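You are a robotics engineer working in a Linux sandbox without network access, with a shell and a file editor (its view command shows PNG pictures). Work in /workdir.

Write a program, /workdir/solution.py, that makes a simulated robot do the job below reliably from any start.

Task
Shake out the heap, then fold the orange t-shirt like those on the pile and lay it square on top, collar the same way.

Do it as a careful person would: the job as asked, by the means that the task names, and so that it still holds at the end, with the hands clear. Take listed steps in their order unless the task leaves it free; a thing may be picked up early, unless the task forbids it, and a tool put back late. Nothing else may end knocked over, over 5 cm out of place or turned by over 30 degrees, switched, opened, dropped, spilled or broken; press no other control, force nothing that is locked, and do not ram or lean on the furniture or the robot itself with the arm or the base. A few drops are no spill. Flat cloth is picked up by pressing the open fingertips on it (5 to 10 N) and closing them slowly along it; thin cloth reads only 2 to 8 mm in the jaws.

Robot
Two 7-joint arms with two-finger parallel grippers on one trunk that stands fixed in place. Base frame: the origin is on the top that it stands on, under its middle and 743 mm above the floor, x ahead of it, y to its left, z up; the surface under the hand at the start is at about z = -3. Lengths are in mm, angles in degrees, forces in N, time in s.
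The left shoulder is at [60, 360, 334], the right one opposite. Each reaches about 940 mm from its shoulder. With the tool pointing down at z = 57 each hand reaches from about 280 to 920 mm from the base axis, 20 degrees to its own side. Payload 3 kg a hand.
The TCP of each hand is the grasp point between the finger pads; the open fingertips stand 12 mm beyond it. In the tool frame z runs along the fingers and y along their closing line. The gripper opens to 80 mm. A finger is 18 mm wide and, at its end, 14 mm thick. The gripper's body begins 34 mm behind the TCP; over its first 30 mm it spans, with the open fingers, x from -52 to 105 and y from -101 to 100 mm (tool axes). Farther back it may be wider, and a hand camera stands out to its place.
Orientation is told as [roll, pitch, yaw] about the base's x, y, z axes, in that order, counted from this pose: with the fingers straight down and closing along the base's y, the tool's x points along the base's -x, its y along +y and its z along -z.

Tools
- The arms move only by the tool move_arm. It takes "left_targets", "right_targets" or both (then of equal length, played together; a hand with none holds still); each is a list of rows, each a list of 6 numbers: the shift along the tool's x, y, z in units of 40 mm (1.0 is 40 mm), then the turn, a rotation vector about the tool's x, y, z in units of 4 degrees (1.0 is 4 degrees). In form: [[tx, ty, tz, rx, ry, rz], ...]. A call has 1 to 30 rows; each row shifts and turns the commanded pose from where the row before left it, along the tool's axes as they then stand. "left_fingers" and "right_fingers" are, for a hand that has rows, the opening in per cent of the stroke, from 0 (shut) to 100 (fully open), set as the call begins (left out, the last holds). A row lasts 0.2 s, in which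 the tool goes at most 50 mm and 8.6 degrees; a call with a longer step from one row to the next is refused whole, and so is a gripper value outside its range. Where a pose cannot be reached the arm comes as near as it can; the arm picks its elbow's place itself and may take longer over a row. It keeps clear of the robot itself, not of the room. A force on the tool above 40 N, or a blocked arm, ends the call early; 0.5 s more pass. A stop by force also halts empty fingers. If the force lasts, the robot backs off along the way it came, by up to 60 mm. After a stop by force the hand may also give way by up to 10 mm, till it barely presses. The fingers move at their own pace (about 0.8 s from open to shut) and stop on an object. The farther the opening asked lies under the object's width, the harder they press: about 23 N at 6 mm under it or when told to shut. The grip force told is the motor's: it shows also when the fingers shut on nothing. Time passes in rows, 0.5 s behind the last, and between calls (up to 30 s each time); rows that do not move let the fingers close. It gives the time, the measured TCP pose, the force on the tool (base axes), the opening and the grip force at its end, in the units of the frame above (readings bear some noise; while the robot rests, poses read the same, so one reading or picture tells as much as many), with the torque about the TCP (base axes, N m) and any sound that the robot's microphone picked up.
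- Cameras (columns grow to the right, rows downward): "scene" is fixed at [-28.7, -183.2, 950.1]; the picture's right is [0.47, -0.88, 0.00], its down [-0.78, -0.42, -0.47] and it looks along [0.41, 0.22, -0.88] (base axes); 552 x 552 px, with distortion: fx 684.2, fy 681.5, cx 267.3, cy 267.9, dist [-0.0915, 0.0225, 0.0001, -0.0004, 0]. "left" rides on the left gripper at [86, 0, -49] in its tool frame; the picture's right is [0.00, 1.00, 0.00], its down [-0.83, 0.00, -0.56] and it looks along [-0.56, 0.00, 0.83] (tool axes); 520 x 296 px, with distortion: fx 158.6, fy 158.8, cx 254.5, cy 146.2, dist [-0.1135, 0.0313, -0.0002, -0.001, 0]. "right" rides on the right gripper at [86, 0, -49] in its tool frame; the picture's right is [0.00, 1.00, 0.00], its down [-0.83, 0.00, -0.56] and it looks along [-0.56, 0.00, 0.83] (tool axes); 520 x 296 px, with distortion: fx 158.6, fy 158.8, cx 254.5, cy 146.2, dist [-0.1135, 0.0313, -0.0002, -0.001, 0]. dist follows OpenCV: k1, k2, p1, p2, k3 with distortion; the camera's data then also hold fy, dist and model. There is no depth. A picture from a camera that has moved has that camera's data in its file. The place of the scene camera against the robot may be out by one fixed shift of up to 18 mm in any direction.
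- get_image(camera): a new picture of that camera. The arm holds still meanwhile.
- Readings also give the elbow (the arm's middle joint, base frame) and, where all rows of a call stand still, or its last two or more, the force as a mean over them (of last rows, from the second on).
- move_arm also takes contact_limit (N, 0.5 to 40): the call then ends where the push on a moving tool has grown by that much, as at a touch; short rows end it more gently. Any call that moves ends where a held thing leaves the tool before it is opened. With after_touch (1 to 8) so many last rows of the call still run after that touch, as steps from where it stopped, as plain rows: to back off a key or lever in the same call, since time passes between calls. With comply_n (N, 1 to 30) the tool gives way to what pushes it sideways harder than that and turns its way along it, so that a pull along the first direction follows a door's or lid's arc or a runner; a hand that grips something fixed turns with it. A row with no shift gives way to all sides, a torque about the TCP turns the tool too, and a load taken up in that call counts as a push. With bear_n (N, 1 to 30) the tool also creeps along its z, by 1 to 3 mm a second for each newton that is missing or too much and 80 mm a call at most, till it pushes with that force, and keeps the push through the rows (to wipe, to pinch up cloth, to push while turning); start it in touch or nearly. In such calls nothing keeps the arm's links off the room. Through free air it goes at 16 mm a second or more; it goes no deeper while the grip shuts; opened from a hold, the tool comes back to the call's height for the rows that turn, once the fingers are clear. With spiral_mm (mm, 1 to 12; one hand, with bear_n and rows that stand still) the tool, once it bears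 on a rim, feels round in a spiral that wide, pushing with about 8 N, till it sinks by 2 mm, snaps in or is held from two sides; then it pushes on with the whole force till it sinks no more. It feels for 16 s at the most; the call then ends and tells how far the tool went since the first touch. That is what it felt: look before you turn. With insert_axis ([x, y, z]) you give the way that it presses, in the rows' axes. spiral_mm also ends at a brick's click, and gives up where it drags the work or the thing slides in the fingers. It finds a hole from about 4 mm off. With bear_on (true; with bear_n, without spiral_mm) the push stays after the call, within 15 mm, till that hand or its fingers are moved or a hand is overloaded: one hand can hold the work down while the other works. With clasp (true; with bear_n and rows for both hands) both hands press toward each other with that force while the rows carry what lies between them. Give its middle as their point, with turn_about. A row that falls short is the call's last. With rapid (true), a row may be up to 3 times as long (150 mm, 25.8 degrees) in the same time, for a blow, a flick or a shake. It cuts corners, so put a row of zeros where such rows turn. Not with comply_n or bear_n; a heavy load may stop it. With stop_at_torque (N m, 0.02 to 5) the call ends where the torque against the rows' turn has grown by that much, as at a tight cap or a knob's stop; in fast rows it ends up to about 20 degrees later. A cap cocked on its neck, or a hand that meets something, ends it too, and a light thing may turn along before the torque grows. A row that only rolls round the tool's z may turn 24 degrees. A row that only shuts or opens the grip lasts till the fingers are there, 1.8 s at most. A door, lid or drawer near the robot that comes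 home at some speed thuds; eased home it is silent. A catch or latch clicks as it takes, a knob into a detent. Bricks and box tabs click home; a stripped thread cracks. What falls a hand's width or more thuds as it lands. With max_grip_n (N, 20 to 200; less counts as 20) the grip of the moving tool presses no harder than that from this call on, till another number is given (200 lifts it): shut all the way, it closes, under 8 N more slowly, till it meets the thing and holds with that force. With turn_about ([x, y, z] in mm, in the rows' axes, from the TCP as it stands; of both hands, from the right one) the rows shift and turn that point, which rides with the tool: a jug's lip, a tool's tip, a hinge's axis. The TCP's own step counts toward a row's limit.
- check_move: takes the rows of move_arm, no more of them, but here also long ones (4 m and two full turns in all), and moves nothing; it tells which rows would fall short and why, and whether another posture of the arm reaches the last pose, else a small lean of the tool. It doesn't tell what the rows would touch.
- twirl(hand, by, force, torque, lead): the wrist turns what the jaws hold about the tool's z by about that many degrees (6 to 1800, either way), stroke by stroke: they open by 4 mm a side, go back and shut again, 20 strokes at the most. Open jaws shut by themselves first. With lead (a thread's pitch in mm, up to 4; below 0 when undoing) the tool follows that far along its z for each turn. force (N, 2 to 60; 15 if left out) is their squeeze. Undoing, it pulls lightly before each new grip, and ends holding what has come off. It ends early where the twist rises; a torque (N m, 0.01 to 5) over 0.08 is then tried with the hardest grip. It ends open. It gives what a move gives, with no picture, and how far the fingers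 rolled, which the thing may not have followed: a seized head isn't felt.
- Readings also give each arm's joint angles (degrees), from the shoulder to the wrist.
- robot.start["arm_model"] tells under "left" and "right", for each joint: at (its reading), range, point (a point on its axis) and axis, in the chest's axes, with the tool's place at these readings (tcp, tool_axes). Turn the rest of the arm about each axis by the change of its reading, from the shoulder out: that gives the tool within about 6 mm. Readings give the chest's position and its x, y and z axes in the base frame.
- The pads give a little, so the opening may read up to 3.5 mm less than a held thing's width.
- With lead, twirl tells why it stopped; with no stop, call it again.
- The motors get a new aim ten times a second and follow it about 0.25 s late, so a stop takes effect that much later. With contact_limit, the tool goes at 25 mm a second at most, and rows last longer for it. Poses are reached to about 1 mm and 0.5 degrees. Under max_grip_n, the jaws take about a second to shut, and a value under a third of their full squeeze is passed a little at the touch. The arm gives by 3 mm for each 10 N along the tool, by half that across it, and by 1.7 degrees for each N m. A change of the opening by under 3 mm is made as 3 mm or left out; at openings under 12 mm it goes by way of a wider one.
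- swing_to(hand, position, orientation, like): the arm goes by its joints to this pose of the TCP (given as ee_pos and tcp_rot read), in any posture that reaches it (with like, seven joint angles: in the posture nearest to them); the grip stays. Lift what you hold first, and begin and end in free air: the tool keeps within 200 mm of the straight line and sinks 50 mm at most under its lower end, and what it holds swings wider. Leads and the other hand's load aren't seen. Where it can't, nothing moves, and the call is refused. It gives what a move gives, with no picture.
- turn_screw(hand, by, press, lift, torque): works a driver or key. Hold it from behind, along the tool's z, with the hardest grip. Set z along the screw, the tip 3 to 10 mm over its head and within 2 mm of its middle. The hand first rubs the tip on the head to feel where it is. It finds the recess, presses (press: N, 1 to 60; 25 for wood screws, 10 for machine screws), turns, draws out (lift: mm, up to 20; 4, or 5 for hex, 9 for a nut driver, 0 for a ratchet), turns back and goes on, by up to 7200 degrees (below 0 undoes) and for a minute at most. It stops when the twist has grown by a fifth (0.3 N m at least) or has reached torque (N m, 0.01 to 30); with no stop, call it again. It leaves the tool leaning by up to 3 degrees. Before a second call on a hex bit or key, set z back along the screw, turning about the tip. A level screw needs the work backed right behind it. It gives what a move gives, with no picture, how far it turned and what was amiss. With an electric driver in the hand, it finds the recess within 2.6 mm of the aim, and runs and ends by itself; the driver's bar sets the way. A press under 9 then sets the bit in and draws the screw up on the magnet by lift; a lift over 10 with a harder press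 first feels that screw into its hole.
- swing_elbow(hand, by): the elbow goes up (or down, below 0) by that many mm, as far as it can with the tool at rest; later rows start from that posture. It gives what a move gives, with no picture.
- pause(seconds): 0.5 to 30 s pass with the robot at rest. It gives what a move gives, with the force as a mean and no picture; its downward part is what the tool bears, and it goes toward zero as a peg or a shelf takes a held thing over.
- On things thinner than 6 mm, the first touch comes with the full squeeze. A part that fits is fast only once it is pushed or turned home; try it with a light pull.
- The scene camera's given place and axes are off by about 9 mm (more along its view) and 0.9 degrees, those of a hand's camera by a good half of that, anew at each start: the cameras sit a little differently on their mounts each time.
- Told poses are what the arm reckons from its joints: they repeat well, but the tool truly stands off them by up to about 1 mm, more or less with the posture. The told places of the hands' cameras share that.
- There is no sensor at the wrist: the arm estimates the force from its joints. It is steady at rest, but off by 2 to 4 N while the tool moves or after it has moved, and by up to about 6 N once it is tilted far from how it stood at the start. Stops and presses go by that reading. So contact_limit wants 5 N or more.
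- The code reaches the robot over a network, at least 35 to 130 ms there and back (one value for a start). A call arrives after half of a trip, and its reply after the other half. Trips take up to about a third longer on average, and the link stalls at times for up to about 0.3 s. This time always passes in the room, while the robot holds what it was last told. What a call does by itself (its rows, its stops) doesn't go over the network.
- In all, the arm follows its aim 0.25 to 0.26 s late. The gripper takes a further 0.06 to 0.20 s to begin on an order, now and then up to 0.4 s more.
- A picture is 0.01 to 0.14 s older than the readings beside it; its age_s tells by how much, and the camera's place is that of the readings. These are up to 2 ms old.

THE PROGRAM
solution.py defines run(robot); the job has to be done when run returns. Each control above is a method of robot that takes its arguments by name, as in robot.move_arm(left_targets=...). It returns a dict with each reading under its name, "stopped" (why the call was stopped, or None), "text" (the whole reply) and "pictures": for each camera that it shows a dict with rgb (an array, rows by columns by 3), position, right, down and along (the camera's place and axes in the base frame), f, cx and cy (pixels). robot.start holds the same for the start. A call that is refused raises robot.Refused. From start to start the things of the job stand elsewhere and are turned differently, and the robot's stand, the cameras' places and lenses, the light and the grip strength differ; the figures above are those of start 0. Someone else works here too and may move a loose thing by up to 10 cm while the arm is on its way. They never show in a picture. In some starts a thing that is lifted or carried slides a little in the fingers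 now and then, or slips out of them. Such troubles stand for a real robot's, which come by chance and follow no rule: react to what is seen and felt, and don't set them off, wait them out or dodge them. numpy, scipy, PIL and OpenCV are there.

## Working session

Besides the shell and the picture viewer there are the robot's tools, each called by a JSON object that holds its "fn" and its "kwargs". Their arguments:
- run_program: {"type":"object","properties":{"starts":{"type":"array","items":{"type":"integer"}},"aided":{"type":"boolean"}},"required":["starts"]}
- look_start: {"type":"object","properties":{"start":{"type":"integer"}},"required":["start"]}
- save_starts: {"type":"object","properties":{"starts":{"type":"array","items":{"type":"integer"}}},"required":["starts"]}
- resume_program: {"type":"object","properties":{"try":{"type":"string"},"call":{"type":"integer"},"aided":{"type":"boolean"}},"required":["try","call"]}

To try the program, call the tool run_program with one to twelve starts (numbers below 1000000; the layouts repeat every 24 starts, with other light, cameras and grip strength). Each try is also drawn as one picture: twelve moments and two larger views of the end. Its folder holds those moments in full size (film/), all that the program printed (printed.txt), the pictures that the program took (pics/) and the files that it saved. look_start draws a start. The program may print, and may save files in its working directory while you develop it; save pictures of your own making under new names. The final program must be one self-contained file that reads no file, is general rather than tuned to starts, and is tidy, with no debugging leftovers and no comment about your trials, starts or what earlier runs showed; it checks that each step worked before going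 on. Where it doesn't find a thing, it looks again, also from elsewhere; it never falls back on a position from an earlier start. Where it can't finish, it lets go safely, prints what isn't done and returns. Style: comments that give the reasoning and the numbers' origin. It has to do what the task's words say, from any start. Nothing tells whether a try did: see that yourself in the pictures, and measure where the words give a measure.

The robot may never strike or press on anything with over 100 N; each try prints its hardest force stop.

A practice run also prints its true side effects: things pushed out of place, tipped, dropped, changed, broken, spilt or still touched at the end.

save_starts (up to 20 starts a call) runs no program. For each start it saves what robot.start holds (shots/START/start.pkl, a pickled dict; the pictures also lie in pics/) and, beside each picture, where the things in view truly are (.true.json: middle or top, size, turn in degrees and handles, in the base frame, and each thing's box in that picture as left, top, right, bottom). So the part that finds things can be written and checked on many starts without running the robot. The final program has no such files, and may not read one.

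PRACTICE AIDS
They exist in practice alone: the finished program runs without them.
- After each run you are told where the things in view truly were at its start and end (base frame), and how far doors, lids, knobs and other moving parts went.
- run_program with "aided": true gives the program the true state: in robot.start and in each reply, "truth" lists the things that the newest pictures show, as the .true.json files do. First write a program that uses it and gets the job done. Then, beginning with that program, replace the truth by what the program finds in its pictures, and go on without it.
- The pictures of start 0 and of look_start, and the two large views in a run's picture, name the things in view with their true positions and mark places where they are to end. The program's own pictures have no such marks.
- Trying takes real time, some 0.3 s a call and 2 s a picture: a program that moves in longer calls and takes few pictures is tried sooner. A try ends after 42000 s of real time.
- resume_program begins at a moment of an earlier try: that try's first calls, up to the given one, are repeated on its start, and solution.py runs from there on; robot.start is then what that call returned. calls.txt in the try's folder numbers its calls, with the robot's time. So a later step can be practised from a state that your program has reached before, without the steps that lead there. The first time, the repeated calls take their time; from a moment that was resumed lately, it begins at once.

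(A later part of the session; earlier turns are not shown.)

```bash
cd /workdir && cat src/20_arms.py; cat dev/hook.py dev/h2.py dev/build.sh dev/ed.py dev/lg.py
```

```text
# ---------------------------------------------------------------- the arms' shape and reach

# A pose is [x, y, z, yaw, pitch, roll] of the TCP. At yaw 0 the fingers close along y and the
# camera is on the -x side; a positive pitch leans the hand away from its camera. A way is an
# array of poses, and "ways" holds one for each hand that moves.
SHOULDER = {hand: np.array([60.0, 360 * SIDE[hand], 334]) for hand in HANDS}
UPPER_ARM, FOREARM, HAND_LENGTH, ELBOW_OFFSET, WRIST_OFFSET = 327, 393, 207, 82, 88       # from the arm model
WRIST_SPAN = (225, 716)           # shoulder to wrist, with the elbow at the ends of its range
JOINT_RANGE = 164                 # of the first and the last joint, either way from its middle
FINGERTIP = 12                    # beyond the TCP
STROKE = 80
EDGE_TILT = 4.5                   # sets one open fingertip lower by the cloth's thickness
UP = np.array([0, 0, 1.0])

# Balls [x, y, z, radius] that cover a hand (tool frame) and the mast between the arms, and balls
# [share of the link, offset along the joint's axis, radius] for the arm's links. They are fitted
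# to where check_move says that the arms meet, and agree with it to about 20 mm.
HAND_BALLS = np.array([[0, 0, -5, 25], [0, -75, -65, 31], [0, 75, -65, 31], [73, 0, -58, 32], [-22, 0, -58, 30],
                       [0, -45, -135, 38], [0, 45, -135, 38], [0, 0, -220, 48]], float)
MAST_BALLS = np.array([[0, 0, 25, 45], [30, 0, 100, 22], [-25, 0, 100, 22], [-80, 0, 100, 22]]
                      + [[-0.2 * (z - 110), 0, z, 20] for z in range(170, 900, 50)], float)
FOREARM_BALLS = ((0, -100, 42), (0, 100, 42), (0.25, -60, 45), (0.25, 60, 45), (0.6, 0, 55))
UPPER_ARM_BALLS = ((0, -90, 52), (0, 90, 52), (0.5, 0, 55), (1, -60, 78), (1, 60, 78))
HAND_CORNERS = np.array([[*xy, -34] for xy in [*box(-32, 32, -100, 100), (105, 0), (-52, 0)]])


def pose(xy, z, yaw, pitch=0, roll=0):
    xy = np.asarray(xy, float)
    return np.stack(np.broadcast_arrays(xy[..., 0], xy[..., 1], z, yaw, pitch, roll), -1)


def raised(poses, by):
    return poses + np.array([0, 0, by, 0, 0, 0])


def part(ways, poses):
    return {hand: way[poses] for hand, way in ways.items()}


def along_way(way, marks):
    """The poses at fractional places in a way."""
    count = way.shape[-2]
    return np.transpose([np.interp(marks, range(count), own) for own in np.eye(count)]) @ way


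def divided(ways, counts):
    """The ways with each leg divided into so many steps."""
    marks = np.concatenate([[0], *(leg + np.arange(1, n + 1) / n for leg, n in enumerate(np.ceil(counts)))])
    return {hand: along_way(way, marks) for hand, way in ways.items()}


def tool_axes(poses):
    """The tool's axes, as the columns of a matrix."""
    (cy, cp, cr), (sy, sp, sr) = heading(poses[..., 3:]).T
    return np.array([[-cy * cp, -sy * cp, sp], [cy * sp * sr - sy * cr, sy * sp * sr + cy * cr, cp * sr],
                     [-cy * sp * cr - sy * sr, cy * sr - sy * sp * cr, -cp * cr]]).T


def bearing(hand, poses):
    return angle_of(poses[..., :2] - SHOULDER[hand][:2])


def wrist_turn(hand, poses, wrist):
    """How far the last joint stands from the middle of its range, which is at -45."""
    upright = poses[..., 3] - bearing(hand, wrist) + 45 * SIDE[hand]
    to_wrist = angle_of(np.einsum("...i,...ij->...j", wrist - poses[..., :3], tool_axes(poses)))
    return upright + wrap(to_wrist + 45 * SIDE[hand] - upright)


def unwound(hand, way):
    """The way with whole turns taken off its yaw, so that it begins in the wrist's range."""
    way = np.array(way, float, ndmin=2)
    first = way[..., :1, :]
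    way[..., 3] -= 360 * np.round(wrist_turn(hand, first, elbow_and_wrist(hand, first)[1]) / 360)
    return way


def turned_round(way):
    """The same grips with the camera on the hand's other side."""
    return way * [1, 1, 1, 1, -1, -1] + [0, 0, 0, 180, 0, 0]


def leaned(hand, way):
    """The way with the hand leant where upright it would barely reach."""
    height = way[..., 2] + HAND_LENGTH - SHOULDER[hand][2]
    near = np.sqrt(np.maximum((WRIST_SPAN[0] + 22) ** 2 - np.maximum(height, 0) ** 2, 0))
    far = np.sqrt(np.maximum((WRIST_SPAN[1] - 25) ** 2 - height ** 2, 0))
    outward = heading(way[..., 3] - bearing(hand, way))       # how pitch and roll move the wrist
    # The camera and the hand's body keep off the table, and a pinch needs both fingertips down.
    roll = np.interp(way[..., 2], (20, 25, 60), (EDGE_TILT, 16, 28))
    way = way.copy()
    for axis, limits in enumerate(((np.minimum(way[..., 4], -14), 25), (-roll, roll))):
        radius = (norm(way[..., :2] - SHOULDER[hand][:2]) - WRIST_OFFSET
                  + HAND_LENGTH * (np.radians(way[..., 4:]) * outward).sum(-1))
        lean = np.degrees((np.clip(radius, near, far) - radius) / HAND_LENGTH)
        way[..., 4 + axis] = np.clip(
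            way[..., 4 + axis] + lean * outward[..., axis] / np.maximum(outward[..., axis] ** 2, 0.3), *limits)
    return way


def through_gap(hand, way):
    """The way with the wrist kept before the mast, where the hand goes past it on the other arm's side."""
    back = (70, -150 * SIDE[hand]) - way[:, :2]
    x, y = (np.minimum(norm(back) / HAND_LENGTH, 0.9)[:, None] * heading(angle_of(back) - way[:, 3])).T
    lean = np.degrees([np.arctan2(x, np.sqrt(1 - x * x - y * y)), -np.arcsin(y)])
    return np.where(back[:, :1] > 0, pose(way[:, :2], way[:, 2], way[:, 3], *lean), leaned(hand, way))


def elbow_and_wrist(hand, poses):
    """Where they stand with the elbow up."""
    along_tool, shoulder = tool_axes(poses)[..., 2], SHOULDER[hand]
    flange = poses[..., :3] - HAND_LENGTH * along_tool
    inward = back = unit((shoulder - flange) * [1, 1, 0])
    for _ in range(3):        # the wrist is offset from the tool's axis toward the forearm
        wrist = flange + WRIST_OFFSET * unit(back - along_tool * (back * along_tool).sum(-1, keepdims=True))
        span, out = norm(wrist - shoulder)[..., None], unit(wrist - shoulder)
        foot = (span ** 2 + UPPER_ARM ** 2 - FOREARM ** 2) / (2 * span)
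        up = unit(UP - out * out[..., 2:])
        elbow = shoulder + foot * out + np.sqrt(np.maximum(UPPER_ARM ** 2 - foot ** 2, 0)) * up
        back = unit(elbow + ELBOW_OFFSET * up - wrist) + 0.1 * inward
    return elbow, wrist


def arm_shape(hand, poses):
    """Balls that cover the arm, and how far it is from its joints' ends."""
    axes, shoulder = tool_axes(poses), SHOULDER[hand]
    elbow, wrist = elbow_and_wrist(hand, poses)
    balls = [(poses[..., :3] + axes @ ball[:3], ball[3]) for ball in HAND_BALLS]
    wrist_axis = unit(np.cross(axes[..., 2], wrist - poses[..., :3]))
    elbow_axis = unit(np.cross(UP, wrist - shoulder))
    balls += [(wrist + share * (elbow - wrist) + aside * wrist_axis, r) for share, aside, r in FOREARM_BALLS]
    balls += [(elbow + share * (shoulder - elbow) + aside * elbow_axis, r) for share, aside, r in UPPER_ARM_BALLS]
    balls.append((np.broadcast_to(shoulder - 230 * UP, elbow.shape), 105))
    turn = np.maximum(abs(wrist_turn(hand, poses, wrist)), abs(bearing(hand, wrist)))
    # A hand that is low has to come down past the shoulder's height, where the span is least.
    least_span = norm(np.maximum(wrist - shoulder, [-np.inf, -np.inf, 0]))
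    slack = np.min([least_span - WRIST_SPAN[0], WRIST_SPAN[1] - norm(wrist - shoulder),
                    norm((wrist - shoulder)[..., :2]) - 80,         # over the shoulder, the arm would spin
                    4 * (JOINT_RANGE - 3 - turn)], axis=0)          # a degree counts as 4 mm
    return (np.stack([b[0] for b in balls], -2), np.array([b[1] for b in balls])), slack


def gap(first, second):
    """The least distance between two sets of balls."""
    a, b = np.float32(first[0]), np.float32(second[0])
    squares = (a * a).sum(-1)[..., None] + (b * b).sum(-1)[..., None, :] - 2 * a @ np.swapaxes(b, -1, -2)
    return (np.sqrt(np.abs(squares)) - np.float32(first[1][:, None] + second[1])).min((-1, -2))


def own_clearances(shape, slack):
    """How far one arm keeps from its joints' ends, the mast and its own shoulder."""
    at, radii = shape
    return [slack, gap(shape, (MAST_BALLS[:, :3], MAST_BALLS[:, 3])),
            gap((at[..., :8, :], radii[:8]), (at[..., -4:, :], radii[-4:]))]


def clearances(ways):
    """All clearances of the arms, pose by pose; a hand that has no way is parked."""
    left, right = (arm_shape(hand, ways.get(hand, PARKED[hand][None])) for hand in HANDS)
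    return own_clearances(*left) + own_clearances(*right) + [gap(left[0], right[0])]


def least(rooms):
    """The least of several clearances all along a way."""
    return functools.reduce(np.minimum, rooms).min(-1)


def underside(poses):
    """The lowest corners of a hand's body and camera."""
    return poses[..., None, :3] + HAND_CORNERS @ np.swapaxes(tool_axes(poses), -1, -2)


def tip_depth(poses, opening):
    """How far the lowest corner of the fingertips is below the TCP."""
    return abs(tool_axes(poses)[..., 2, :]) @ (9, opening / 2 + 14, FINGERTIP)


def posture(hand, goal):
    """The joint angles for a pose with the elbow up and the wrist not wound round."""
    elbow, wrist = elbow_and_wrist(hand, goal)
    toward, side, hand_link = bearing(hand, wrist), SIDE[hand], -tool_axes(goal)[:, 2]
    upper, fore, tool = (np.degrees(np.arctan2(link[:2] @ heading(toward), link[2]))
                         for link in (elbow - SHOULDER[hand], wrist - elbow, hand_link))
    upper, fore = upper - 14.6, fore % 360 + 12.1       # the elbow joint lies off both links' axes
    aside = np.degrees(np.arctan2(hand_link[:2] @ heading(toward + 90), max(np.sin(np.radians(fore - tool)), 0.4)))
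    return np.array([-side * toward, upper, 0, fore - upper, side * aside, 180 + tool - fore,
                     side * wrist_turn(hand, goal, wrist) - 45]).tolist()


# ---------------------------------------------------------------- moving

PARKED = {hand: pose((400, 480 * SIDE[hand]), 400, 0) for hand in HANDS}
IN_GAP = {hand: pose((50, 150 * SIDE[hand]), 480, -87 * SIDE[hand]) for hand in HANDS}
BEHIND = {hand: pose((-100, 225 * SIDE[hand]), 480, -135 * SIDE[hand]) for hand in HANDS}
ROW_TIME = 0.2
BRISK, CALM, GENTLE, CREEP = 235, 150, 80, 8      # speeds in mm/s
TURN_RATE = 30                    # degrees a second
EMPTY_JAWS = 0.35                 # a single ply of the cloth reads twice this


def swung_aside(hand, at):
    """A pose a little higher and farther round the shoulder, away from the other arm."""
    shoulder, turn = SHOULDER[hand][:2], 22 * SIDE[hand]
    return pose(Frame(shoulder, turn).to_base(at[:2] - shoulder), max(at[2], 180), at[3] + turn, *at[4:])


def swing_costs(hand, stops):
    """The costs of a hand's swings between its stops, as [from, to, the other hand's stop].

    The robot's own way round an obstacle grazes it, so swings that pass near anything are dear.
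    """
    own, shoulder = stops[hand], SHOULDER[hand][:2]
    polar = np.column_stack([norm(own[:, :2] - shoulder), bearing(hand, own), own[:, 2:]])
    ways = polar[:, None, None] + np.linspace(0, 1, 16)[:, None] * (polar - polar[:, None])[:, :, None]
    ways[..., :2] = shoulder + ways[..., :1] * heading(ways[..., 1])
    shape, slack = arm_shape(hand, ways[:, :, None])
    _, from_mast, _ = own_clearances(shape, slack)
    room = np.minimum(gap(shape, arm_shape(OTHER[hand], stops[OTHER[hand]][:, None])[0]), from_mast + 30)
    lengths = norm(np.diff(ways, axis=2)).sum(-1, keepdims=True)
    return np.minimum(lengths / 20, 1) + (lengths + 1) / 1000 * (1 + (np.maximum(70 - room, 0) / 12) ** 4).mean(-1)


class Arms:
    """Both arms, moved through poses in the base frame."""

    def __init__(self, robot):
        self.robot, self.reading = robot, robot.start

    def pose(self, hand):
        return unwound(hand, [*self.reading[hand + "_ee_pos"], *self.reading[hand + "_tcp_rot"][::-1]])[0]

    def force(self, hand):
        return np.array(self.reading[hand + "_contact_force"])

    def opening(self, hand):
        return self.reading[hand + "_gripper_width"]

    def rows(self, hand, way):
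        """The tool's own steps that lead from where it is through these poses."""
        way = np.vstack([self.pose(hand), way])
        axes = tool_axes(way)
        shifts = np.einsum("nij,ni->nj", axes[:-1], np.diff(way[:, :3], axis=0))
        turns = Rotation.from_matrix(np.swapaxes(axes[:-1], 1, 2) @ axes[1:]).as_rotvec(degrees=True)
        return np.hstack([shifts / 40, turns / 4]).round(5).tolist()

    def play(self, rows, opening=None, **options):
        """Run rows. Gives the reason of a stop, if contact_limit asks for one."""
        call = {hand + "_targets": steps for hand, steps in rows.items()}
        if opening is not None:
            call.update({hand + "_fingers": 100 * opening / STROKE for hand in rows})
        try:
            self.reading = self.robot.move_arm(**call, **options)
        except self.robot.Refused as refusal:
            raise Trouble(f"a move was refused: {refusal}")
        if self.reading["stopped"] and "contact_limit" not in options:
            raise Trouble(self.reading["stopped"])
        return self.reading["stopped"]

    def stay(self, hands, opening=None, **options):
        """Come to rest, or let the fingers go to an opening."""
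        self.play({hand: [[0] * 6] for hand in hands}, opening, **options)

    def in_steps(self, ways, speeds=None):
        """A pose for each row, going straight from pose to pose; without speeds, 30 at most."""
        ways = {hand: np.vstack([self.pose(hand), way]) for hand, way in ways.items()}
        for way in ways.values():
            way[0, 3] = way[1, 3] + wrap(way[0, 3] - way[1, 3])
        legs = np.diff(list(ways.values()), axis=1)
        times = np.maximum(norm(legs[..., :3]) / (speeds or BRISK), norm(legs[..., 3:]) / TURN_RATE).max(0) + 1e-6
        return part(divided(ways, times / ROW_TIME if speeds else times / times.sum() * (30 - len(times))), slice(1, None))

    def follow(self, ways, speeds=BRISK, opening=None, **options):
        """Go through the ways' poses, all hands in step, with a speed for each leg or for all."""
        ways, setbacks = self.in_steps(ways, speeds), 0
        while not (stop := self.play({hand: self.rows(hand, way[:30]) for hand, way in ways.items()}, opening, **options)):
            off = np.max([norm(way[:, :3] - self.pose(hand)[:3]) for hand, way in ways.items()], axis=0)
            if off[:30][-1] > 20:
                if (setbacks := setbacks + 1) > 2:
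                    raise Trouble("a hand fell short of its aim")
                log('SETBACK', self.reading.get('text', '').split('reach')[-1][:200])
                self.raise_elbows(ways)
                ways = self.in_steps(part(ways, slice(min(off[:30].argmin() + 2, len(off) - 1), None)), np.min(speeds))
            elif len(off) > 30:
                ways = part(ways, slice(29 if off[29] > 2 else 30, None))
            else:
                break
        return stop

    def thread(self, ways, count, speed):
        """Go through the first poses of tight ways, raising the elbows whenever the rest is out of reach."""
        for k in range(count):
            if not self.can_follow(part(ways, slice(k, None))):
                self.raise_elbows(ways)
                if not self.can_follow(part(ways, k)):
                    raise Trouble("the arms are in each other's way")
            self.follow(part(ways, k), speed)

    def can_follow(self, ways):
        try:
            reply = self.robot.check_move(**{hand + "_targets": self.rows(hand, way)
                                             for hand, way in self.in_steps(ways).items()})
        except self.robot.Refused:
            return False
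        return reply["text"].startswith("every row is in reach")

    def rise(self, hands, height):
        """Lift the hands straight to a height, or as near to it as they come."""
        with contextlib.suppress(Trouble):
            self.follow({hand: raised(self.pose(hand), max(height - self.pose(hand)[2], 0)) for hand in hands}, CALM)

    def touch(self, goals):
        """Lower each hand toward its pose till it barely presses on something."""
        while goals and (stop := self.follow(goals, CREEP, contact_limit=6)):
            goals = {hand: goal for hand, goal in goals.items() if f"({OTHER[hand]} hand)" in stop}

    def swing(self, hand, goal):
        try:
            self.reading = self.robot.swing_to(hand=hand, position=goal[:3].tolist(), like=posture(hand, goal),
                                               orientation=wrap(goal[:2:-1]).tolist())
        except self.robot.Refused as refusal:
            log('SWING', hand, goal, refusal)
            return False
        log('swing', hand, goal, self.reading['t'], self.reading[hand + '_joint angles'], self.reading['stopped'])
        if self.reading["stopped"]:
            raise Trouble(self.reading["stopped"])
        return True

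    def travel(self, goals):
        """Swing the empty hands to these poses, one at a time and well clear of each other."""
        stops = {}
        for hand in HANDS:
            ends = self.pose(hand), unwound(hand, goals.get(hand, PARKED[hand]))[0]
            stops[hand] = np.array([*ends, *(swung_aside(hand, end) for end in ends), PARKED[hand], IN_GAP[hand], BEHIND[hand]])
        # A state is 7 times the left hand's stop plus the right one's: they go from 0 to 8.
        costs = (np.einsum("acb,bd->abcd", swing_costs("left", stops), np.eye(7))
                 + np.einsum("bda,ac->abcd", swing_costs("right", stops), np.eye(7))).reshape(49, 49)
        state, refusals = 0, 0
        while state != 8:
            following = csgraph.dijkstra(costs.T.copy(), indices=8, return_predecessors=True)[1][state]
            hand, stop = ("left", following // 7) if following % 7 == state % 7 else ("right", following % 7)
            if norm(self.pose(hand) - stops[hand][stop]) < 5 or self.swing(hand, stops[hand][stop]):
                state = following
            elif (refusals := refusals + 1) > 2:
                raise Trouble("the arms are in each other's way")
            else:
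                costs[state, following] = 0

    def raise_elbows(self, hands):
        """An elbow that has drifted to the side would drift on, and run into the mast or a joint's end."""
        for hand in hands:
            if self.reading[hand + "_elbow"][2] < elbow_and_wrist(hand, self.pose(hand))[0][2] - 8:
                log('ELBOW', hand, self.reading[hand + '_joint angles'], self.reading[hand + '_elbow'], elbow_and_wrist(hand, self.pose(hand))[0], self.pose(hand))
                with contextlib.suppress(self.robot.Refused):
                    self.reading = self.robot.swing_elbow(hand=hand, by=300)
                log('elbow', self.reading['t'], self.reading[hand + '_joint angles'], self.reading[hand + '_elbow'], self.pose(hand), self.reading['stopped'])


# ======== dev only
import os, pickle, time, traceback
_T0=time.time(); _LOG=open('log.txt','w',buffering=1); _N=[0]; _TRUTH={}
def log(*a): _LOG.write(f'[{time.time()-_T0:.0f}s] '+' '.join(map(str,a))+'\n')
def startno(): return int(os.getcwd().split('start')[-1].split('_')[0])
np.set_printoptions(precision=1,suppress=True,linewidth=200)
_play=Arms.play
def _play2(self,rows,opening=None,**o):
    try: return _play(self,rows,opening,**o)
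    finally:
        r=self.reading
        who=[f.name for f in traceback.extract_stack()[:-1] if 'follow' not in f.name][-2:]
        log(f"t={r['t']}",'>'.join(who[:2]),len(next(iter(rows.values()))),opening,{k:v for k,v in o.items() if k!='rapid'} or '',(r['stopped'] or '')[:90],*[f"{h[0]}:{np.round(self.pose(h),1).tolist()} F{r[h+'_contact_force']} w{r[h+'_gripper_width']} J{np.int32(r[h+'_joint angles'][:4])}" for h in rows])
Arms.play=_play2
_follow=Arms.follow
def _follow2(self,ways,*a,**k):
    try: return _follow(self,ways,*a,**k)
    except Trouble as e:
        log('FAIL',e,{h:np.array(w,ndmin=2)[-1] for h,w in ways.items()},self.reading['text'].replace('\n',' | ')); raise
Arms.follow=_follow2
def _picture(self,hand):
    r=self.robot.get_image(camera=hand)
    for t in r.get('truth') or []: _TRUTH['shirt' if t['name']=='orange t-shirt' else 'pile' if t['centre'][2]>15 else 'low']=t
    return r['pictures'][hand]
Job.picture=_picture
_look=Job.look
def _look2(self,*a,**k):
    _TRUTH.pop('shirt',None)
    c=_look(self,*a,**k); dump(self); return c
def dump(self):
    _N[0]+=1
    pickle.dump(dict(views=[(v.picture,vars(v.camera)) for v in self.views],cams={h:vars(c) for h,c in self.cameras.items()},table=(self.table.origin,self.table.angle),pile=(self.room.pile.origin,self.room.pile.angle),z=self.table_z,truth=dict(_TRUTH),t=self.arms.reading['t']),open(f'look{_N[0]:02d}.pkl','wb'))
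    t=_TRUTH.get('shirt')
    log('LOOK',_N[0],t and (t['own_corners'],t['neck'],t['lies_open'],t['top_z']))
Job.look=_look2
def state():
    t=_TRUTH.get('shirt'); return t and t['lies_open']
def _can(self,ways):
    try: t=self.robot.check_move(**{hand+"_targets":self.rows(hand,w) for hand,w in self.in_steps(ways).items()})['text']
    except self.robot.Refused as e: t='REFUSED '+str(e)
    ok=t.startswith("every row is in reach")
    if not ok: log('CHECK',t[:300].replace('\n',' | '),{h:np.round(w).tolist() for h,w in ways.items()})
    return ok
Arms.can_follow=_can
def restore(job,f):
    d=pickle.load(open('/workdir/runs/'+f,'rb')); job.cameras={}
    for h,c in d['cams'].items(): job.cameras[h]=HandCamera.__new__(HandCamera); job.cameras[h].__dict__.update(c)
    job.table,job.table_z=Frame(*d['table']),d['z']; job.room=Room(job.table,Frame(*d['pile'])); job.touches=[d['z']+13]; _TRUTH.update(d['truth'])
_S=[0]
def snap(job,cams,name):
    for c in cams:
        _S[0]+=1; im=job.robot.get_image(camera=c)['pictures'][c]['rgb']
        cv2.imwrite(f'snap{_S[0]:02d}_{name}_{c[0]}.png',np.ascontiguousarray(np.array(im,np.uint8)[...,::-1]))
_run=run
def run(robot):
    try: _run(robot)
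    except Exception as e: log(traceback.format_exc()); print('CRASH',repr(e))
def why(room,ways):
    W={hand: np.array(ways.get(hand, PARKED[hand][None]),ndmin=2) for hand in HANDS}
    c=dict(zip('jointL mastL selfL jointR mastR selfR arms'.split(),clearances(W)))
    for h,w in ways.items():
        c['pile'+h[0]]=room.over_pile(w); c['fing'+h[0]]=room.fingers(w[:1])
        sp=norm(elbow_and_wrist(h,w)[1]-SHOULDER[h]); c['far'+h[0]]=WRIST_SPAN[1]-sp-.01; c['near'+h[0]]=sp-WRIST_SPAN[0]-.01
    return ' '.join(f'{k}@{v.argmin()}={v.min():.0f}' for k,v in sorted(c.items(),key=lambda kv:kv[1].min())[:3])

# ======== dev only: variants, logging of truth, experiments
def quad(self,tag):
    t=_TRUTH.get('shirt')
    if not t: return
    q=np.array(t['corners'])[:,:2]; neck=np.array(t['neck'][:2]); m=q.mean(0)
    f=Frame(m,angle_of(neck-m)); l=f.to_local(q); q=q[[(l@d).argmax() for d in ((-1,1),(-1,-1),(1,1),(1,-1))]]
    p=_TRUTH.get('pile'); P=Frame(p['centre'][:2],p['yaw']+90) if p else self.room.pile
    log(tag,np.int32(P.to_local(q)).tolist(),'neck',np.int32(P.to_local(neck)),'own',np.int32(P.to_local(np.array(t['own_corners'])[:,:2])).tolist(),'top',t['top_z'],'pile',np.append(*self.room.pile.offset_of(P)))
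_inspect=Job.inspect
def _inspect2(self,spot):
    try: c,p,x=_inspect(self,spot)
    finally: quad(self,'QUAD')
    e=self.room.pile.to_local(c.edge); log('EXT',e.min(0),e.max(0),'size',np.ptp(p.to_local(c.edge),axis=0),'frame',np.append(*self.room.pile.offset_of(p)),[round(v) for v in x.values()]); return c,p,x
Job.inspect=_inspect2
ALLOWANCES=(0,10)
#!/bin/bash
# build.sh [devhook.py]: joins the parts into solution.py
cd /workdir; cat src/[0-9]*.py > dev/sol.py; cat dev/sol.py "$@" > solution.py; python3 -m py_compile solution.py
def sub(f,a,b):
    s=open(f).read(); assert a in s,(f,a); open(f,'w').write(s.replace(a,b))
def between(f,a,b,new):
    s=open(f).read(); i=s.index(a); j=s.index(b,i) if b else len(s); open(f,'w').write(s[:i]+new+s[j:])
B,A,V,S,P,J=['/workdir/src/'+n+'.py' for n in ('10_base','20_arms','30_vision','35_shirt','40_plan','50_job')]
R='/workdir/src/37_relief.py'
# lg.py RUN_startN fromlook tolook [regex] : compact log between two looks
import sys,re
n=0; pat=sys.argv[4] if len(sys.argv)>4 else '.'; W=int(sys.argv[5]) if len(sys.argv)>5 else 200
for l in open(f'/workdir/runs/{sys.argv[1].replace(":","_start")}/log.txt'):
    w=l.split()
    if len(w)>2 and w[1]=='LOOK': n=int(w[2])
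    if int(sys.argv[2])<=n<int(sys.argv[3]) and re.search(pat,l):
        l=l.split(' ',1)[-1].strip(); l=re.sub(r' F\[[^\]]*\]| None|\{\'(max_grip|contact)[^}]*\}|array|; the commanded pose[^lr]*','',l); l=re.sub(r'(?<!w\d)\.\d+','',l); l=re.sub(r' +',' ',l).replace(', ',',')
        print(l[:W])
```

```bash
cd /workdir && cat src/30_vision.py src/35_shirt.py src/37_relief.py
```

```text
# ---------------------------------------------------------------- pictures

# For one material, red - green rises and falls again as the light grows, because the cameras
# compress highlights. This is that curve for wood, over the green value. Measured against it,
# a material reads about the same in light and shadow, and the cloth 1.8 times the table.
WOOD_CURVE = ((15, 30, 60, 90, 120, 150, 180, 210, 235, 255), (10, 18, 26, 34, 38, 35, 30, 25, 17, 10))
CLOTH_OVER_TABLE = 1.8

# Where a true-mounted hand camera sees the open fingertips (column of the inner edge, row of
# the top edge; the mean over many mountings), and how far they are along its view.
FINGERTIP_PIXELS = np.array([[193.9, 197.05], [315.1, 197.05]])
FINGERTIP_DEPTH = 97.0


def smoothed(picture):
    return cv2.GaussianBlur(np.float32(picture["rgb"]), (0, 0), 0.7)


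def undistort(picture, pixels):
    matrix = np.array([[picture["f"], 0, picture["cx"]], [0, picture["fy"], picture["cy"]], [0, 0, 1]])
    return cv2.undistortPoints(np.float64(pixels)[:, None], matrix, np.float64(picture["dist"]))[:, 0]


class HandCamera:
    """A hand camera's mounting error, blind pixels and table colour, from its own pictures."""

    def __init__(self, pictures):
        # The hand is grey in every picture; all else is wood-coloured in at least one.
        colour = np.max([rgb[..., 0] - rgb[..., 2] for rgb in map(smoothed, pictures)], axis=0)
        tips = np.array([self._fingertip(colour, *tip) for tip in FINGERTIP_PIXELS])
        if np.abs(tips - FINGERTIP_PIXELS).max() > 24 or abs(tips[0, 1] - tips[1, 1]) > 6:
            tips = FINGERTIP_PIXELS
        # The fingertips are so near that they show the camera's shift, hardly its tilt.
        due, seen = (undistort(pictures[0], t) for t in (FINGERTIP_PIXELS, tips))
        depth = FINGERTIP_DEPTH * np.ptp(due[:, 0]) / np.ptp(seen[:, 0])
        self.shift = FINGERTIP_DEPTH * np.append(due.mean(0), 1) - depth * np.append(seen.mean(0), 1)

        blind = np.zeros(colour.shape, np.uint8)
        finger = np.array([[7, -7], [-32, -7], [-130, 95], [-25, 95], [7, 40]])
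        for tip, mirror in zip(tips, (1, -1)):
            cv2.fillPoly(blind, [np.int32(tip + finger * [mirror, 1])], 1)
        body = np.flatnonzero(np.median(colour[225:, 215:295], axis=1)
                              < 0.65 * np.median(colour[180:220, 215:295]))
        blind[225 + (body[0] if len(body) else 70) - 12:] = 1
        self.blind = blind > 0

        # The robot stands on the table, so there is table between and before its arms' feet.
        ahead = Grid((250, 0), 220, 10).xy
        self.table_colour = 1
        self.table_colour = np.nanmedian([View(p, self).on_plane("redness", ahead, 0) for p in pictures])

    @staticmethod
    def _fingertip(colour, column, row, zoom=4):
        inward = 1 if column < colour.shape[1] / 2 else -1
        left, top = int(column - 15 * inward - 40), int(row - 26)
        window = cv2.resize(colour[top:top + 70, left:left + 80], None, fx=zoom, fy=zoom)
        grey = window < np.percentile(window, [6, 60]).mean()
        rows, columns = np.nonzero(largest_part(opened(grey, 4 * zoom + 1)))
        if not len(rows):
            return np.zeros(2)
        edge = columns.max() if inward > 0 else columns.min()
        return np.array([left, top]) + (np.array([edge, rows.min()]) + 0.5) / zoom - 0.5


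class View:
    """One picture of a hand camera, to be read at places in the base frame."""

    def __init__(self, picture, camera):
        self.picture, self.camera = picture, camera
        self.axes = np.array([picture[k] for k in ("right", "down", "along")], float)
        self.position = picture["position"] + camera.shift @ self.axes
        rgb = smoothed(picture)
        rgb[camera.blind] = np.nan
        red, green, blue = np.moveaxis(rgb, -1, 0)
        # Where red clips, it is guessed from green and blue, by a line through bright cloth, wood and white.
        trust = np.interp(red, (246, 253), (1, 0.1))
        red += (1 - trust) * np.maximum(green + 1.2 * (green - blue) - 25 - red, 0)
        redness = (red - green) / np.interp(green, *WOOD_CURVE)
        # Hue tells cloth from wood less clearly than redness does, but sheen doesn't change it.
        hue = (red - green) / np.maximum(red - blue + 12, 25) + 0.0012 * np.maximum(green, 90)
        # The grain is the fine pattern of cloth and wood, equally strong all over the picture.
        grain = np.log(smoothed(picture)[..., 1] + 20)
        grain -= cv2.GaussianBlur(grain, (0, 0), 3)
        grain = np.where(camera.blind, np.nan, grain / np.sqrt(cv2.GaussianBlur(grain ** 2, (0, 0), 3) + 1e-5))
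        self.layers = {
            "green": green, "redness": redness, "hue": hue, "trust": trust, "grain": grain,
            # 1 on cloth, 0 on the table, about -0.5 on the floor, -1.3 on grey, less on blue
            "orange": (redness / camera.table_colour - 1) / (CLOTH_OVER_TABLE - 1),
        }

    def learn_wood(self, xy, z, bare):
        """Measure colours against this picture's own bare table, at each brightness."""
        bare = bare & (self.on_plane("orange", xy, z) > -0.6)
        levels = np.int32(self.on_plane("green", xy, z)[bare] / 8)
        known = np.flatnonzero(np.bincount(levels) > 30)
        if len(known):
            wood = {name: np.interp(self.layers["green"], 8 * known + 4,
                                    ndimage.median(self.on_plane(name, xy, z)[bare], levels, known))
                    for name in ("redness", "hue")}
            # Flat cloth is 0.55 redder than wood, and 0.11 farther in hue.
            redness, hue, trust = (self.layers[name] for name in ("redness", "hue", "trust"))
            self.layers["orange"] = ((redness / wood["redness"] - 1) / 0.55
                                     + trust * np.maximum(hue - wood["hue"], -0.11) / 0.11) / (1 + trust)

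    def on_plane(self, layer, xy, z):
        """A layer's values at these places and heights; NaN where they aren't seen."""
        picture = self.picture
        ray = (xy - self.position[:2]) @ self.axes[:, :2].T + np.multiply.outer(z - self.position[2], self.axes[:, 2])
        depth = np.maximum(ray[..., 2], 1)
        x, y = ray[..., 0] / depth, ray[..., 1] / depth
        k1, k2, p1, p2, k3 = picture["dist"]
        r2 = x * x + y * y
        bulge = 1 + r2 * (k1 + r2 * (k2 + r2 * k3))
        column = (x * bulge + 2 * p1 * x * y + p2 * (r2 + 2 * x * x)) * picture["f"] + picture["cx"]
        row = (y * bulge + p1 * (r2 + 2 * y * y) + 2 * p2 * x * y) * picture["fy"] + picture["cy"]
        column, row = (np.float32(np.clip(v, -9, 9999)) for v in (column, row))
        return cv2.remap(np.float32(self.layers[layer]), column, row, cv2.INTER_LINEAR,
                         borderMode=cv2.BORDER_CONSTANT, borderValue=np.nan)


def fused(views, xy, z):
    """How orange these places are by all views together; NaN where none shows them."""
    orange, trust = (np.array([view.on_plane(layer, xy, z) for view in views]) for layer in ("orange", "trust"))
    weight = np.nansum(trust * np.isfinite(orange), 0)
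    return np.nansum(trust * np.clip(orange, -1, 0.8), 0) / np.where(weight > 0, weight, np.nan)


def mean_seen(maps, unseen=0.0):
    """The mean of several maps over those that show each place."""
    count = np.isfinite(maps).sum(0)
    return np.where(count, np.nansum(maps, 0) / np.maximum(count, 1), unseen)


def best_match(grid, values, pattern, reach, angles):
    """The frame in which pattern(local places) agrees best with a map, and how well."""
    patch = Grid((0, 0), grid.cell * round(reach / grid.cell), grid.cell)
    found = []
    for angle in angles:
        kernel = np.float32(pattern(Frame((0, 0), angle).to_local(patch.xy)))
        score = cv2.filter2D(np.float32(values), -1, kernel, borderType=cv2.BORDER_CONSTANT)
        best = np.unravel_index(score.argmax(), score.shape)
        found.append((Frame(grid.xy[best], angle), score[best]))
    return max(found, key=lambda match: match[1])


def depth_in_box(local, size):
    return (np.asarray(size) / 2 - np.abs(local)).min(-1)


# ---------------------------------------------------------------- table and pile

TABLE_SIZE = (1200, 800)          # measured in top-down maps


def find_table(views):
    """The table top: wood just inside its edges and something else just outside."""
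    grid = Grid((250, 0), 1100, 10)
    maps = np.array([view.on_plane("orange", grid.xy, 0) for view in views])
    maps[maps < -0.95] = np.nan       # the grey robot hides what is behind it
    wood = mean_seen(np.clip(maps + 0.3, -0.25, 0.25))

    def edges(local):
        depth = depth_in_box(local, TABLE_SIZE)
        return np.clip(depth / 10, -1, 1) * (np.abs(depth) < 50) + 0.15 * (depth > 0)

    rough, _ = best_match(grid, wood, edges, 800, range(0, 180, 4))
    return best_match(grid, wood, edges, 800, rough.angle + np.arange(-3, 3.1, 0.75))[0]


# The folded shirts on the pile, in the frame of the top one (x toward the collar).
PILE_SIZE = (244, 215)
PILE_OUTLINE = box(-122, 134, -116, 116)      # with the shirt below, which lies a little askew
PILE_HEIGHT = 42
DISC, DISC_RADIUS = np.array([-22, 6]), 23.5  # the print: a white disc over three blue bars
BARS = ((-40, 53), (-57, 37), (-73, 21))      # each bar's x from the disc, and its half length
PRINT_MIDDLE, PRINT_REACH = DISC - (26, 0), 66


def ink(local):
    x, y = np.moveaxis(local - DISC, -1, 0)
    return np.any([np.hypot(x, y) < DISC_RADIUS] + [(abs(x - at) < 4.5) & (abs(y) < half) for at, half in BARS], 0)


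def print_pattern(local):
    """Weights that set the print against the cloth about it."""
    inked = ink(local)
    plain = (abs(local - PRINT_MIDDLE).max(-1) < PRINT_REACH) & ~inked
    return plain / plain.sum() - inked / inked.sum()


def find_print(views, z, guess, reach=110):
    """The frame of a folded shirt within reach of a guess, by its print; None if that isn't seen."""
    def orange(xy):
        return mean_seen(np.clip([view.on_plane("orange", xy, z) for view in views], -1.3, 0.6), 0.6)

    grid = Grid(guess.origin, reach + 110, 4)
    rough, _ = best_match(grid, orange(grid.xy) - 0.6, print_pattern, 132, guess.angle + np.arange(-42, 43, 6))
    local = Grid(PRINT_MIDDLE, PRINT_REACH, 2).xy

    def unlike(place, blur):
        maps = (ndimage.gaussian_filter(np.float32(m), blur).ravel() for m in (ink(local), orange(Frame.at(place).to_base(local))))
        return np.dot(*(unit(m - m.mean()) for m in maps))

    place = rough.place
    for blur in (4, 1.5):
        fit = optimize.minimize(unlike, place, blur, "Nelder-Mead",
                                options={"initial_simplex": place + 5 * np.eye(4, 3), "xatol": 0.1})
        place = fit.x
    seen = np.isfinite(fused(views, Frame.at(place).to_base(local), z)).mean()
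    near = norm(place[:2] - guess.origin) < reach + 20 and abs(place[2] - guess.angle) < 50
    return Frame.at(place) if fit.fun < -0.65 and seen > 0.8 and near else None


def find_pile(views, table, table_z):
    """The top shirt of the pile, roughly: a cloth rectangle that bears the print."""
    grid = Grid(table.origin, 760, 6)
    allowed = depth_in_box(table.to_local(grid.xy), TABLE_SIZE) > -20
    maps = np.array([view.on_plane("orange", grid.xy, table_z + PILE_HEIGHT) for view in views])
    for layer in maps:
        cloth = ndimage.binary_fill_holes(ndimage.binary_closing(layer > 0.45, iterations=2))
        layer[(layer < -0.6) & ~cloth] = np.nan       # grey that is not the print: the robot
    orange = np.where(allowed, mean_seen(np.clip(maps, -1, 1)), 0)

    def pile(local):
        depth = depth_in_box(local, PILE_SIZE) - 8
        inside, outside = (depth > 0) & (depth < 35), (depth < 0) & (depth > -35)
        return inside / inside.sum() - 0.5 * outside / outside.sum() + 0.6 * print_pattern(local)

    return best_match(grid, orange, pile, 210, range(0, 360, 10))[0]


# ---------------------------------------------------------------- the shirt's outline

class Shape:
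    """An outline that the shirt should have at some stage, in its own frame."""

    def __init__(self, outline):
        self.outline, self.edge = outline, outline_points(outline, 12)
        self.middle, self.area = self.edge.mean(0), cv2.contourArea(np.float32(outline))
        self.grid = Grid(self.middle, 400, 2)
        self.depth_map = self.grid.depth_in(self.grid.fill(outline))

    def depth(self, local):
        return self.grid.sample(self.depth_map, local)

    def fit(self, cloth, guess):
        def misses(place):
            depth = self.depth(Frame.at(place).to_local(cloth.edge))
            return depth - np.clip(depth, 0, cloth.unseen)

        return Frame.at(optimize.least_squares(misses, guess.place, loss="cauchy", f_scale=8).x)

    def flaw(self, cloth, frame):
        """How far the cloth sticks out of this outline or falls short of it; short sleeves count less."""
        lack = cloth.lack(frame.to_base(self.edge)) / np.where(abs(self.edge[:, 1]) <= HEM[1], 1, 3)
        return max(-self.depth(frame.to_local(cloth.edge)).min(), lack.max())


# The flat shirt, measured in top-down maps; x runs from the hem to the collar.
HEM, ARMPIT, CUFF_LOW, CUFF, SHOULDER_SEAM, NECK = HALF_SHIRT = np.array(
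    [[0, 177], [277, 177], [275, 222], [355, 265], [430, 160], [468, 55]], float)
PRINT = np.array([300.0, 0])
MIRROR = np.array([1, -1])
CREASE = PILE_SIZE[1] / 2 - 6     # of the side folds, from the middle; they roll outward as the shirt is carried
HEM_CREASE = 76                   # narrower flaps would fall open at the hem while the folded shirt hangs
FLAT = Shape(np.vstack([HALF_SHIRT, [[456, 0]], HALF_SHIRT[::-1] * MIRROR]))
HALF_STRIP = np.array([[0, HEM_CREASE], [210, CREASE], [451, CREASE], NECK])
ONE_SIDE_IN = {side: Shape(np.vstack([HALF_STRIP, HALF_SHIRT[::-1] * MIRROR]) * (1, side)) for side in (1, -1)}
STRIP = Shape(np.vstack([HALF_STRIP, HALF_STRIP[::-1] * MIRROR]))
PACKET = Shape(box(-PILE_SIZE[0] / 2, PILE_SIZE[0] / 2, -CREASE, CREASE))
PACKET_THICKNESS = 16
OVERHANG = 70                     # so much cloth may hang over the table's edge
BRINK = 10                        # and that edge is known to within this


class Cloth:
    """The shirt as seen from above: its mask in a map and its outline."""

    def __init__(self, grid, mask, orange, on_table, height=None):
        self.grid, self.mask, self.orange, self.height = grid, mask, orange, height
        self.depth = grid.depth_in(mask)
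        self.edge = outline_points(ndimage.gaussian_filter1d(grid.outline(mask), 1.5, axis=0, mode="wrap"), 6)
        self.middle = grid.xy[mask].mean(0)
        self.area = mask.sum() * grid.cell ** 2
        # Where the outline runs along the table's edge or the pile, more cloth may be out of sight.
        self.unseen = OVERHANG * (grid.sample(on_table, self.edge) < BRINK)
        brink = on_table < BRINK
        hanging = brink & (grid.depth_in(mask & brink) > np.maximum(1.5 * (on_table - BRINK), -OVERHANG))
        self.lacking = np.maximum(-grid.depth_in(mask | hanging), 0)

    def lack(self, points):
        """How far the cloth falls short of these points."""
        return self.grid.sample(self.lacking, points)

    def corner(self, near, outward):
        """The point of the outline that juts out most in a direction, near a given one."""
        apart = self.edge - near
        return self.edge[np.argmax(apart @ outward - norm(apart) ** 2 / 90)]

    def edge_from(self, frame, start, toward):
        """Where a ray last leaves the cloth, all in a frame's own axes."""
        ray = start + np.arange(400)[::-1, None] * np.asarray(toward)
        return ray[np.minimum(self.grid.sample(self.depth, frame.to_base(ray)), 0).argmax()]

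    def cut_off(self):
        """The points of the outline at which the pictures end."""
        return self.edge[self.grid.sample(self.grid.depth_in(np.isnan(self.orange)), self.edge) > -6]

    def ends(self):
        """The two points of the outline that are farthest apart."""
        apart = norm(self.edge[:, None] - self.edge)
        return self.edge[list(np.unravel_index(apart.argmax(), apart.shape))]

    def tips(self):
        """Lobes and corners, the one with the narrowest neck first: it is likely a sleeve."""
        hull = self.grid.fill(cv2.convexHull(np.float32(self.edge))[:, 0])
        notch = self.grid.sample(self.grid.depth_in(hull), self.edge)
        lobes = []
        for steps in range(8, 20):
            before, after = np.roll(self.edge, steps, 0), np.roll(self.edge, -steps, 0)
            in_cloth = self.grid.sample(self.depth, (before + after) / 2) > 0
            set_off = 40 + np.minimum(np.roll(notch, steps), np.roll(notch, -steps)) - notch
            lobes.append(in_cloth * set_off * steps / (norm(after - before) + 20))
        lobes = ndimage.gaussian_filter1d(np.max(lobes, axis=0), 1, mode="wrap")
        peaks = np.flatnonzero(lobes == ndimage.maximum_filter1d(lobes, 17, mode="wrap"))
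        return self.edge[peaks[np.argsort(-lobes[peaks])]]

    def shows_print(self):
        return ((self.depth > 10) & (self.orange < -0.2)).sum() * self.grid.cell ** 2 > 400


class Lie:
    """The shirt lying flat but for one straight fold, which may also miss it altogether."""

    def __init__(self, numbers):
        x, y, angle, fold_angle, self.fold_offset = self.numbers = numbers
        self.frame = Frame(np.array([x, y]) - FLAT.middle[0] * heading(angle), angle)
        self.fold_normal = heading(fold_angle)

    def past_fold(self, local):
        return (local - FLAT.middle) @ self.fold_normal - self.fold_offset

    def place(self, local):
        """Where these points of the flat shirt lie."""
        over = np.maximum(self.past_fold(local), 0)[..., None]
        return self.frame.to_base(local - 2 * over * self.fold_normal)

    def overlap(self, local):
        """How deep these points lie over or under the part on the fold's other side."""
        mirrored = local - 2 * self.past_fold(local)[..., None] * self.fold_normal
        return FLAT.depth(mirrored)

    def misses(self, cloth):
        """How far the seen outline is from this one, and this one outside the seen."""
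        local = self.frame.to_local(cloth.edge[::2])
        depth = np.minimum(np.maximum(FLAT.depth(local), self.overlap(local)), -self.past_fold(local))
        return np.append(depth - np.clip(depth, 0, cloth.unseen[::2]), cloth.lack(self.place(FLAT.edge)))

    def misfit(self, cloth):
        return np.sqrt((self.misses(cloth) ** 2).sum() / len(cloth.edge[::2]))


def radii(points, centre):
    """How far a shape reaches from a centre, in 72 directions."""
    reach = np.zeros(72)
    np.maximum.at(reach, np.int32(np.round(angle_of(points - centre) / 5)) % 72, norm(points - centre))
    return reach


@functools.lru_cache
def folded_shapes():
    """Fold, middle and radii of the shirt for folds all over it."""
    points = FLAT.grid.xy[::4, ::4][FLAT.depth_map[::4, ::4] > 0]
    shapes = []
    for fold in itertools.product(range(0, 360, 10), range(0, 241, 20)):
        lying = Lie((0, 0, 0, *fold)).place(points)
        cells = np.unique(np.round(lying / 12) @ [1, 1j]).mean() * 12
        middle = np.array([cells.real, cells.imag])
        shapes.append((fold, middle, radii(lying, middle)))
    return [np.array(column) for column in zip(*shapes)]


def fit_lie(cloth):
    """The once-folded shirt whose outline is most like the one seen."""
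    folds, middles, reaches = folded_shapes()
    seen = radii(cloth.grid.xy[cloth.mask], cloth.middle)
    unlike = np.array([np.abs(reaches - np.roll(seen, -turn)).mean(1) for turn in range(72)])
    lies = []
    for turn in np.argsort(unlike.min(1))[:14]:
        shape = unlike[turn].argmin()
        guess = [*Frame(cloth.middle, 5 * turn).to_base(-middles[shape]), 5 * turn, *folds[shape]]
        lies.append(Lie(optimize.least_squares(lambda numbers: Lie(numbers).misses(cloth), guess,
                                               loss="soft_l1", f_scale=10, max_nfev=25).x))
    return min(lies, key=lambda lie: lie.misfit(cloth))


def find_cloth(views, table, table_z, pile):
    """The largest patch of cloth on the table besides the pile; None if there is none."""
    grid = Grid(table.origin, 760, 3)
    on_table = depth_in_box(table.to_local(grid.xy), TABLE_SIZE)
    corners = pile.to_base(PILE_OUTLINE)
    hidden = np.zeros(grid.shape, bool)
    for view in views:
        eye = view.position
        beyond = eye[:2] + (corners - eye[:2]) / (1 - PILE_HEIGHT / (eye[2] - table_z))
        hidden |= grid.fill(cv2.convexHull(np.float32(np.vstack([corners, beyond])))[:, 0])

    def patch(level):
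        orange = fused(views, grid.xy, table_z + 4)
        inked = ndimage.binary_dilation((orange < -0.5) & (on_table > 20), iterations=2) & ~opened(~(orange > level), 25)
        mask = largest_part(opened(((orange > level) | inked) & (on_table > -50) & ~hidden, 3))
        return ndimage.binary_fill_holes(~opened(~mask, 3)), orange

    # In bright light the cloth stands out less.
    rough, _ = patch(np.interp(mean_seen([view.on_plane("green", grid.xy, table_z) for view in views]), (130, 165), (0.45, 0.25)))
    for view in views:
        view.learn_wood(grid.xy, table_z, (on_table > 20) & (grid.depth_in(rough | hidden) < -15))
    mask, orange = patch(0.45)
    if mask.sum() * grid.cell ** 2 > 100 * 100:
        return Cloth(grid, mask, orange, np.minimum(on_table, BRINK / 2 - grid.depth_in(hidden)))


# ---------------------------------------------------------------- the folded shirt by its height

LEEWAY = 23                       # the 25 that the task allows in size and place, less the error of a scan


def relief(views, xy, table_z):
    """The heights at which the views agree on the grain; where they don't, that of the nearest such place."""
    # Views from far aside count less: for them an edge may hide the place.
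    weights = np.float32([np.exp(-norm(xy - view.position[:2]) / 70) for view in views])
    levels, agreement = table_z + np.arange(-14, 120, 2), []
    for z in levels:
        grains = np.array([view.on_plane("grain", xy, z) for view in views])
        shares = weights * np.isfinite(grains)
        shares, grains = shares / (shares.sum(0) + 1e-9), np.nan_to_num(grains)
        alike = (shares * grains).sum(0) ** 2 - ((shares * grains) ** 2).sum(0)
        at_best = (shares * (1 - shares) * grains ** 2).sum(0)
        agreement.append(cv2.GaussianBlur(alike, (0, 0), 2) / (cv2.GaussianBlur(at_best, (0, 0), 2) + 0.03))
    heights = levels[np.argmax(agreement, 0)]
    sure = opened((np.max(agreement, 0) > 0.35) & (ndimage.morphological_gradient(heights, 3) < 11), 5)
    return heights[tuple(ndimage.distance_transform_edt(~sure, return_indices=True)[1])]


def find_packet(views, table, table_z, pile, spot):
    """The folded shirt about a spot, and that together with the pile; None if it isn't there."""
    grid = Grid(spot, 260, 2.5)
    on_table = depth_in_box(table.to_local(grid.xy), TABLE_SIZE)
    on_pile = grid.depth_in(grid.fill(pile.to_base(PILE_OUTLINE)))
    for view in views:
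        rough = opened(view.on_plane("orange", grid.xy, table_z) > 0.35, 5)
        view.learn_wood(grid.xy, table_z, (on_table > 20) & (grid.depth_in(rough) < -15))
    z = relief(views, grid.xy, table_z)
    orange = fused(views, grid.xy, z)
    # A place is bare if any one view shows wood there. The cloth's rim lies lower than its top.
    wood = np.any([opened(abs(view.on_plane("orange", grid.xy, z - 5) + 0.2) < 0.55, 3) for view in views], 0)
    cloth = ndimage.binary_fill_holes(~opened(~opened((orange > 0.45) & ~wood, 3), 7))
    bare = wood & (on_table > 20) & (z < table_z + 16)
    height = z - (np.median(z[bare]) if bare.any() else table_z)
    # Beside the pile's folded end, low cloth is the pile itself, which a drag may have shoved.
    beside = on_pile < np.interp(pile.to_local(grid.xy)[..., 0], (-120, -60), (-40, -4))
    packet = largest_part(opened(cloth & (beside | (height > PILE_HEIGHT + 5)), 5))
    packet |= cloth & (grid.depth_in(packet) > -35) & (pile.to_local(grid.xy)[..., 0] > 40) & (on_pile < 8)
    packet = ndimage.binary_fill_holes(~opened(~largest_part(packet), 25))
    DBG.update(height=height, bias=np.median(z[bare]) - table_z, cloth=cloth)
    if packet.sum() * grid.cell ** 2 > 100 * 100:
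        return [Cloth(grid, mask, orange, on_table, height) for mask in (packet, largest_part(cloth | packet))]
DBG = {}


def packet_frame(cloth, toward_collar):
    """The folded shirt's frame, from its sides and its folded edge; its open end is too ragged."""
    frame = Frame(cloth.middle, toward_collar)
    for _ in range(3):
        rear, front = (np.mean([cloth.edge_from(frame, (x, 0), (0, side)) for x in xs for side in (1, -1)], axis=0)
                       for xs in ((-80, -50), (30, 60)))
        left, middle, right = end = [cloth.edge_from(frame, (0, y), (-1, 0)) for y in (65, 0, -65)]
        frame = frame.moved((np.mean(end, axis=0)[0] + PILE_SIZE[0] / 2, (rear + front)[1] / 2),
                            angle_of(2 * unit(front - rear) + left_of(unit(right - left))))
    return frame


def faults(cloth, packet, front, floor):
    """By how much the folded shirt fails each measure of a neat one; front is its frame by its print."""
    outline, sides = packet.to_local(cloth.edge), heading(np.arange(0, 360, 90))
    juts = [reach.max() - np.median(reach[(reach > 0) & (abs(along) < 85)])
            for reach, along in zip(sides @ outline.T, left_of(sides) @ outline.T)]
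    collar = packet.to_local(front.to_base((PILE_SIZE[0] / 2, 0)))
    size = np.ptp(outline, axis=0) + (0 if floor else (4, 15))        # it spreads as it is carried to the pile
    return {"is not of the pile's size": abs(size - PILE_SIZE).max() - LEEWAY,
            "has cloth sticking out": max(np.subtract(juts, (22, 15, 15, 15))),       # the neck juts out by its cut
            "is not smooth": np.percentile(cloth.height[cloth.depth > 8], 99.5) - floor - 48,
            "has its collar off the middle": abs(collar[1]) - 28}
```

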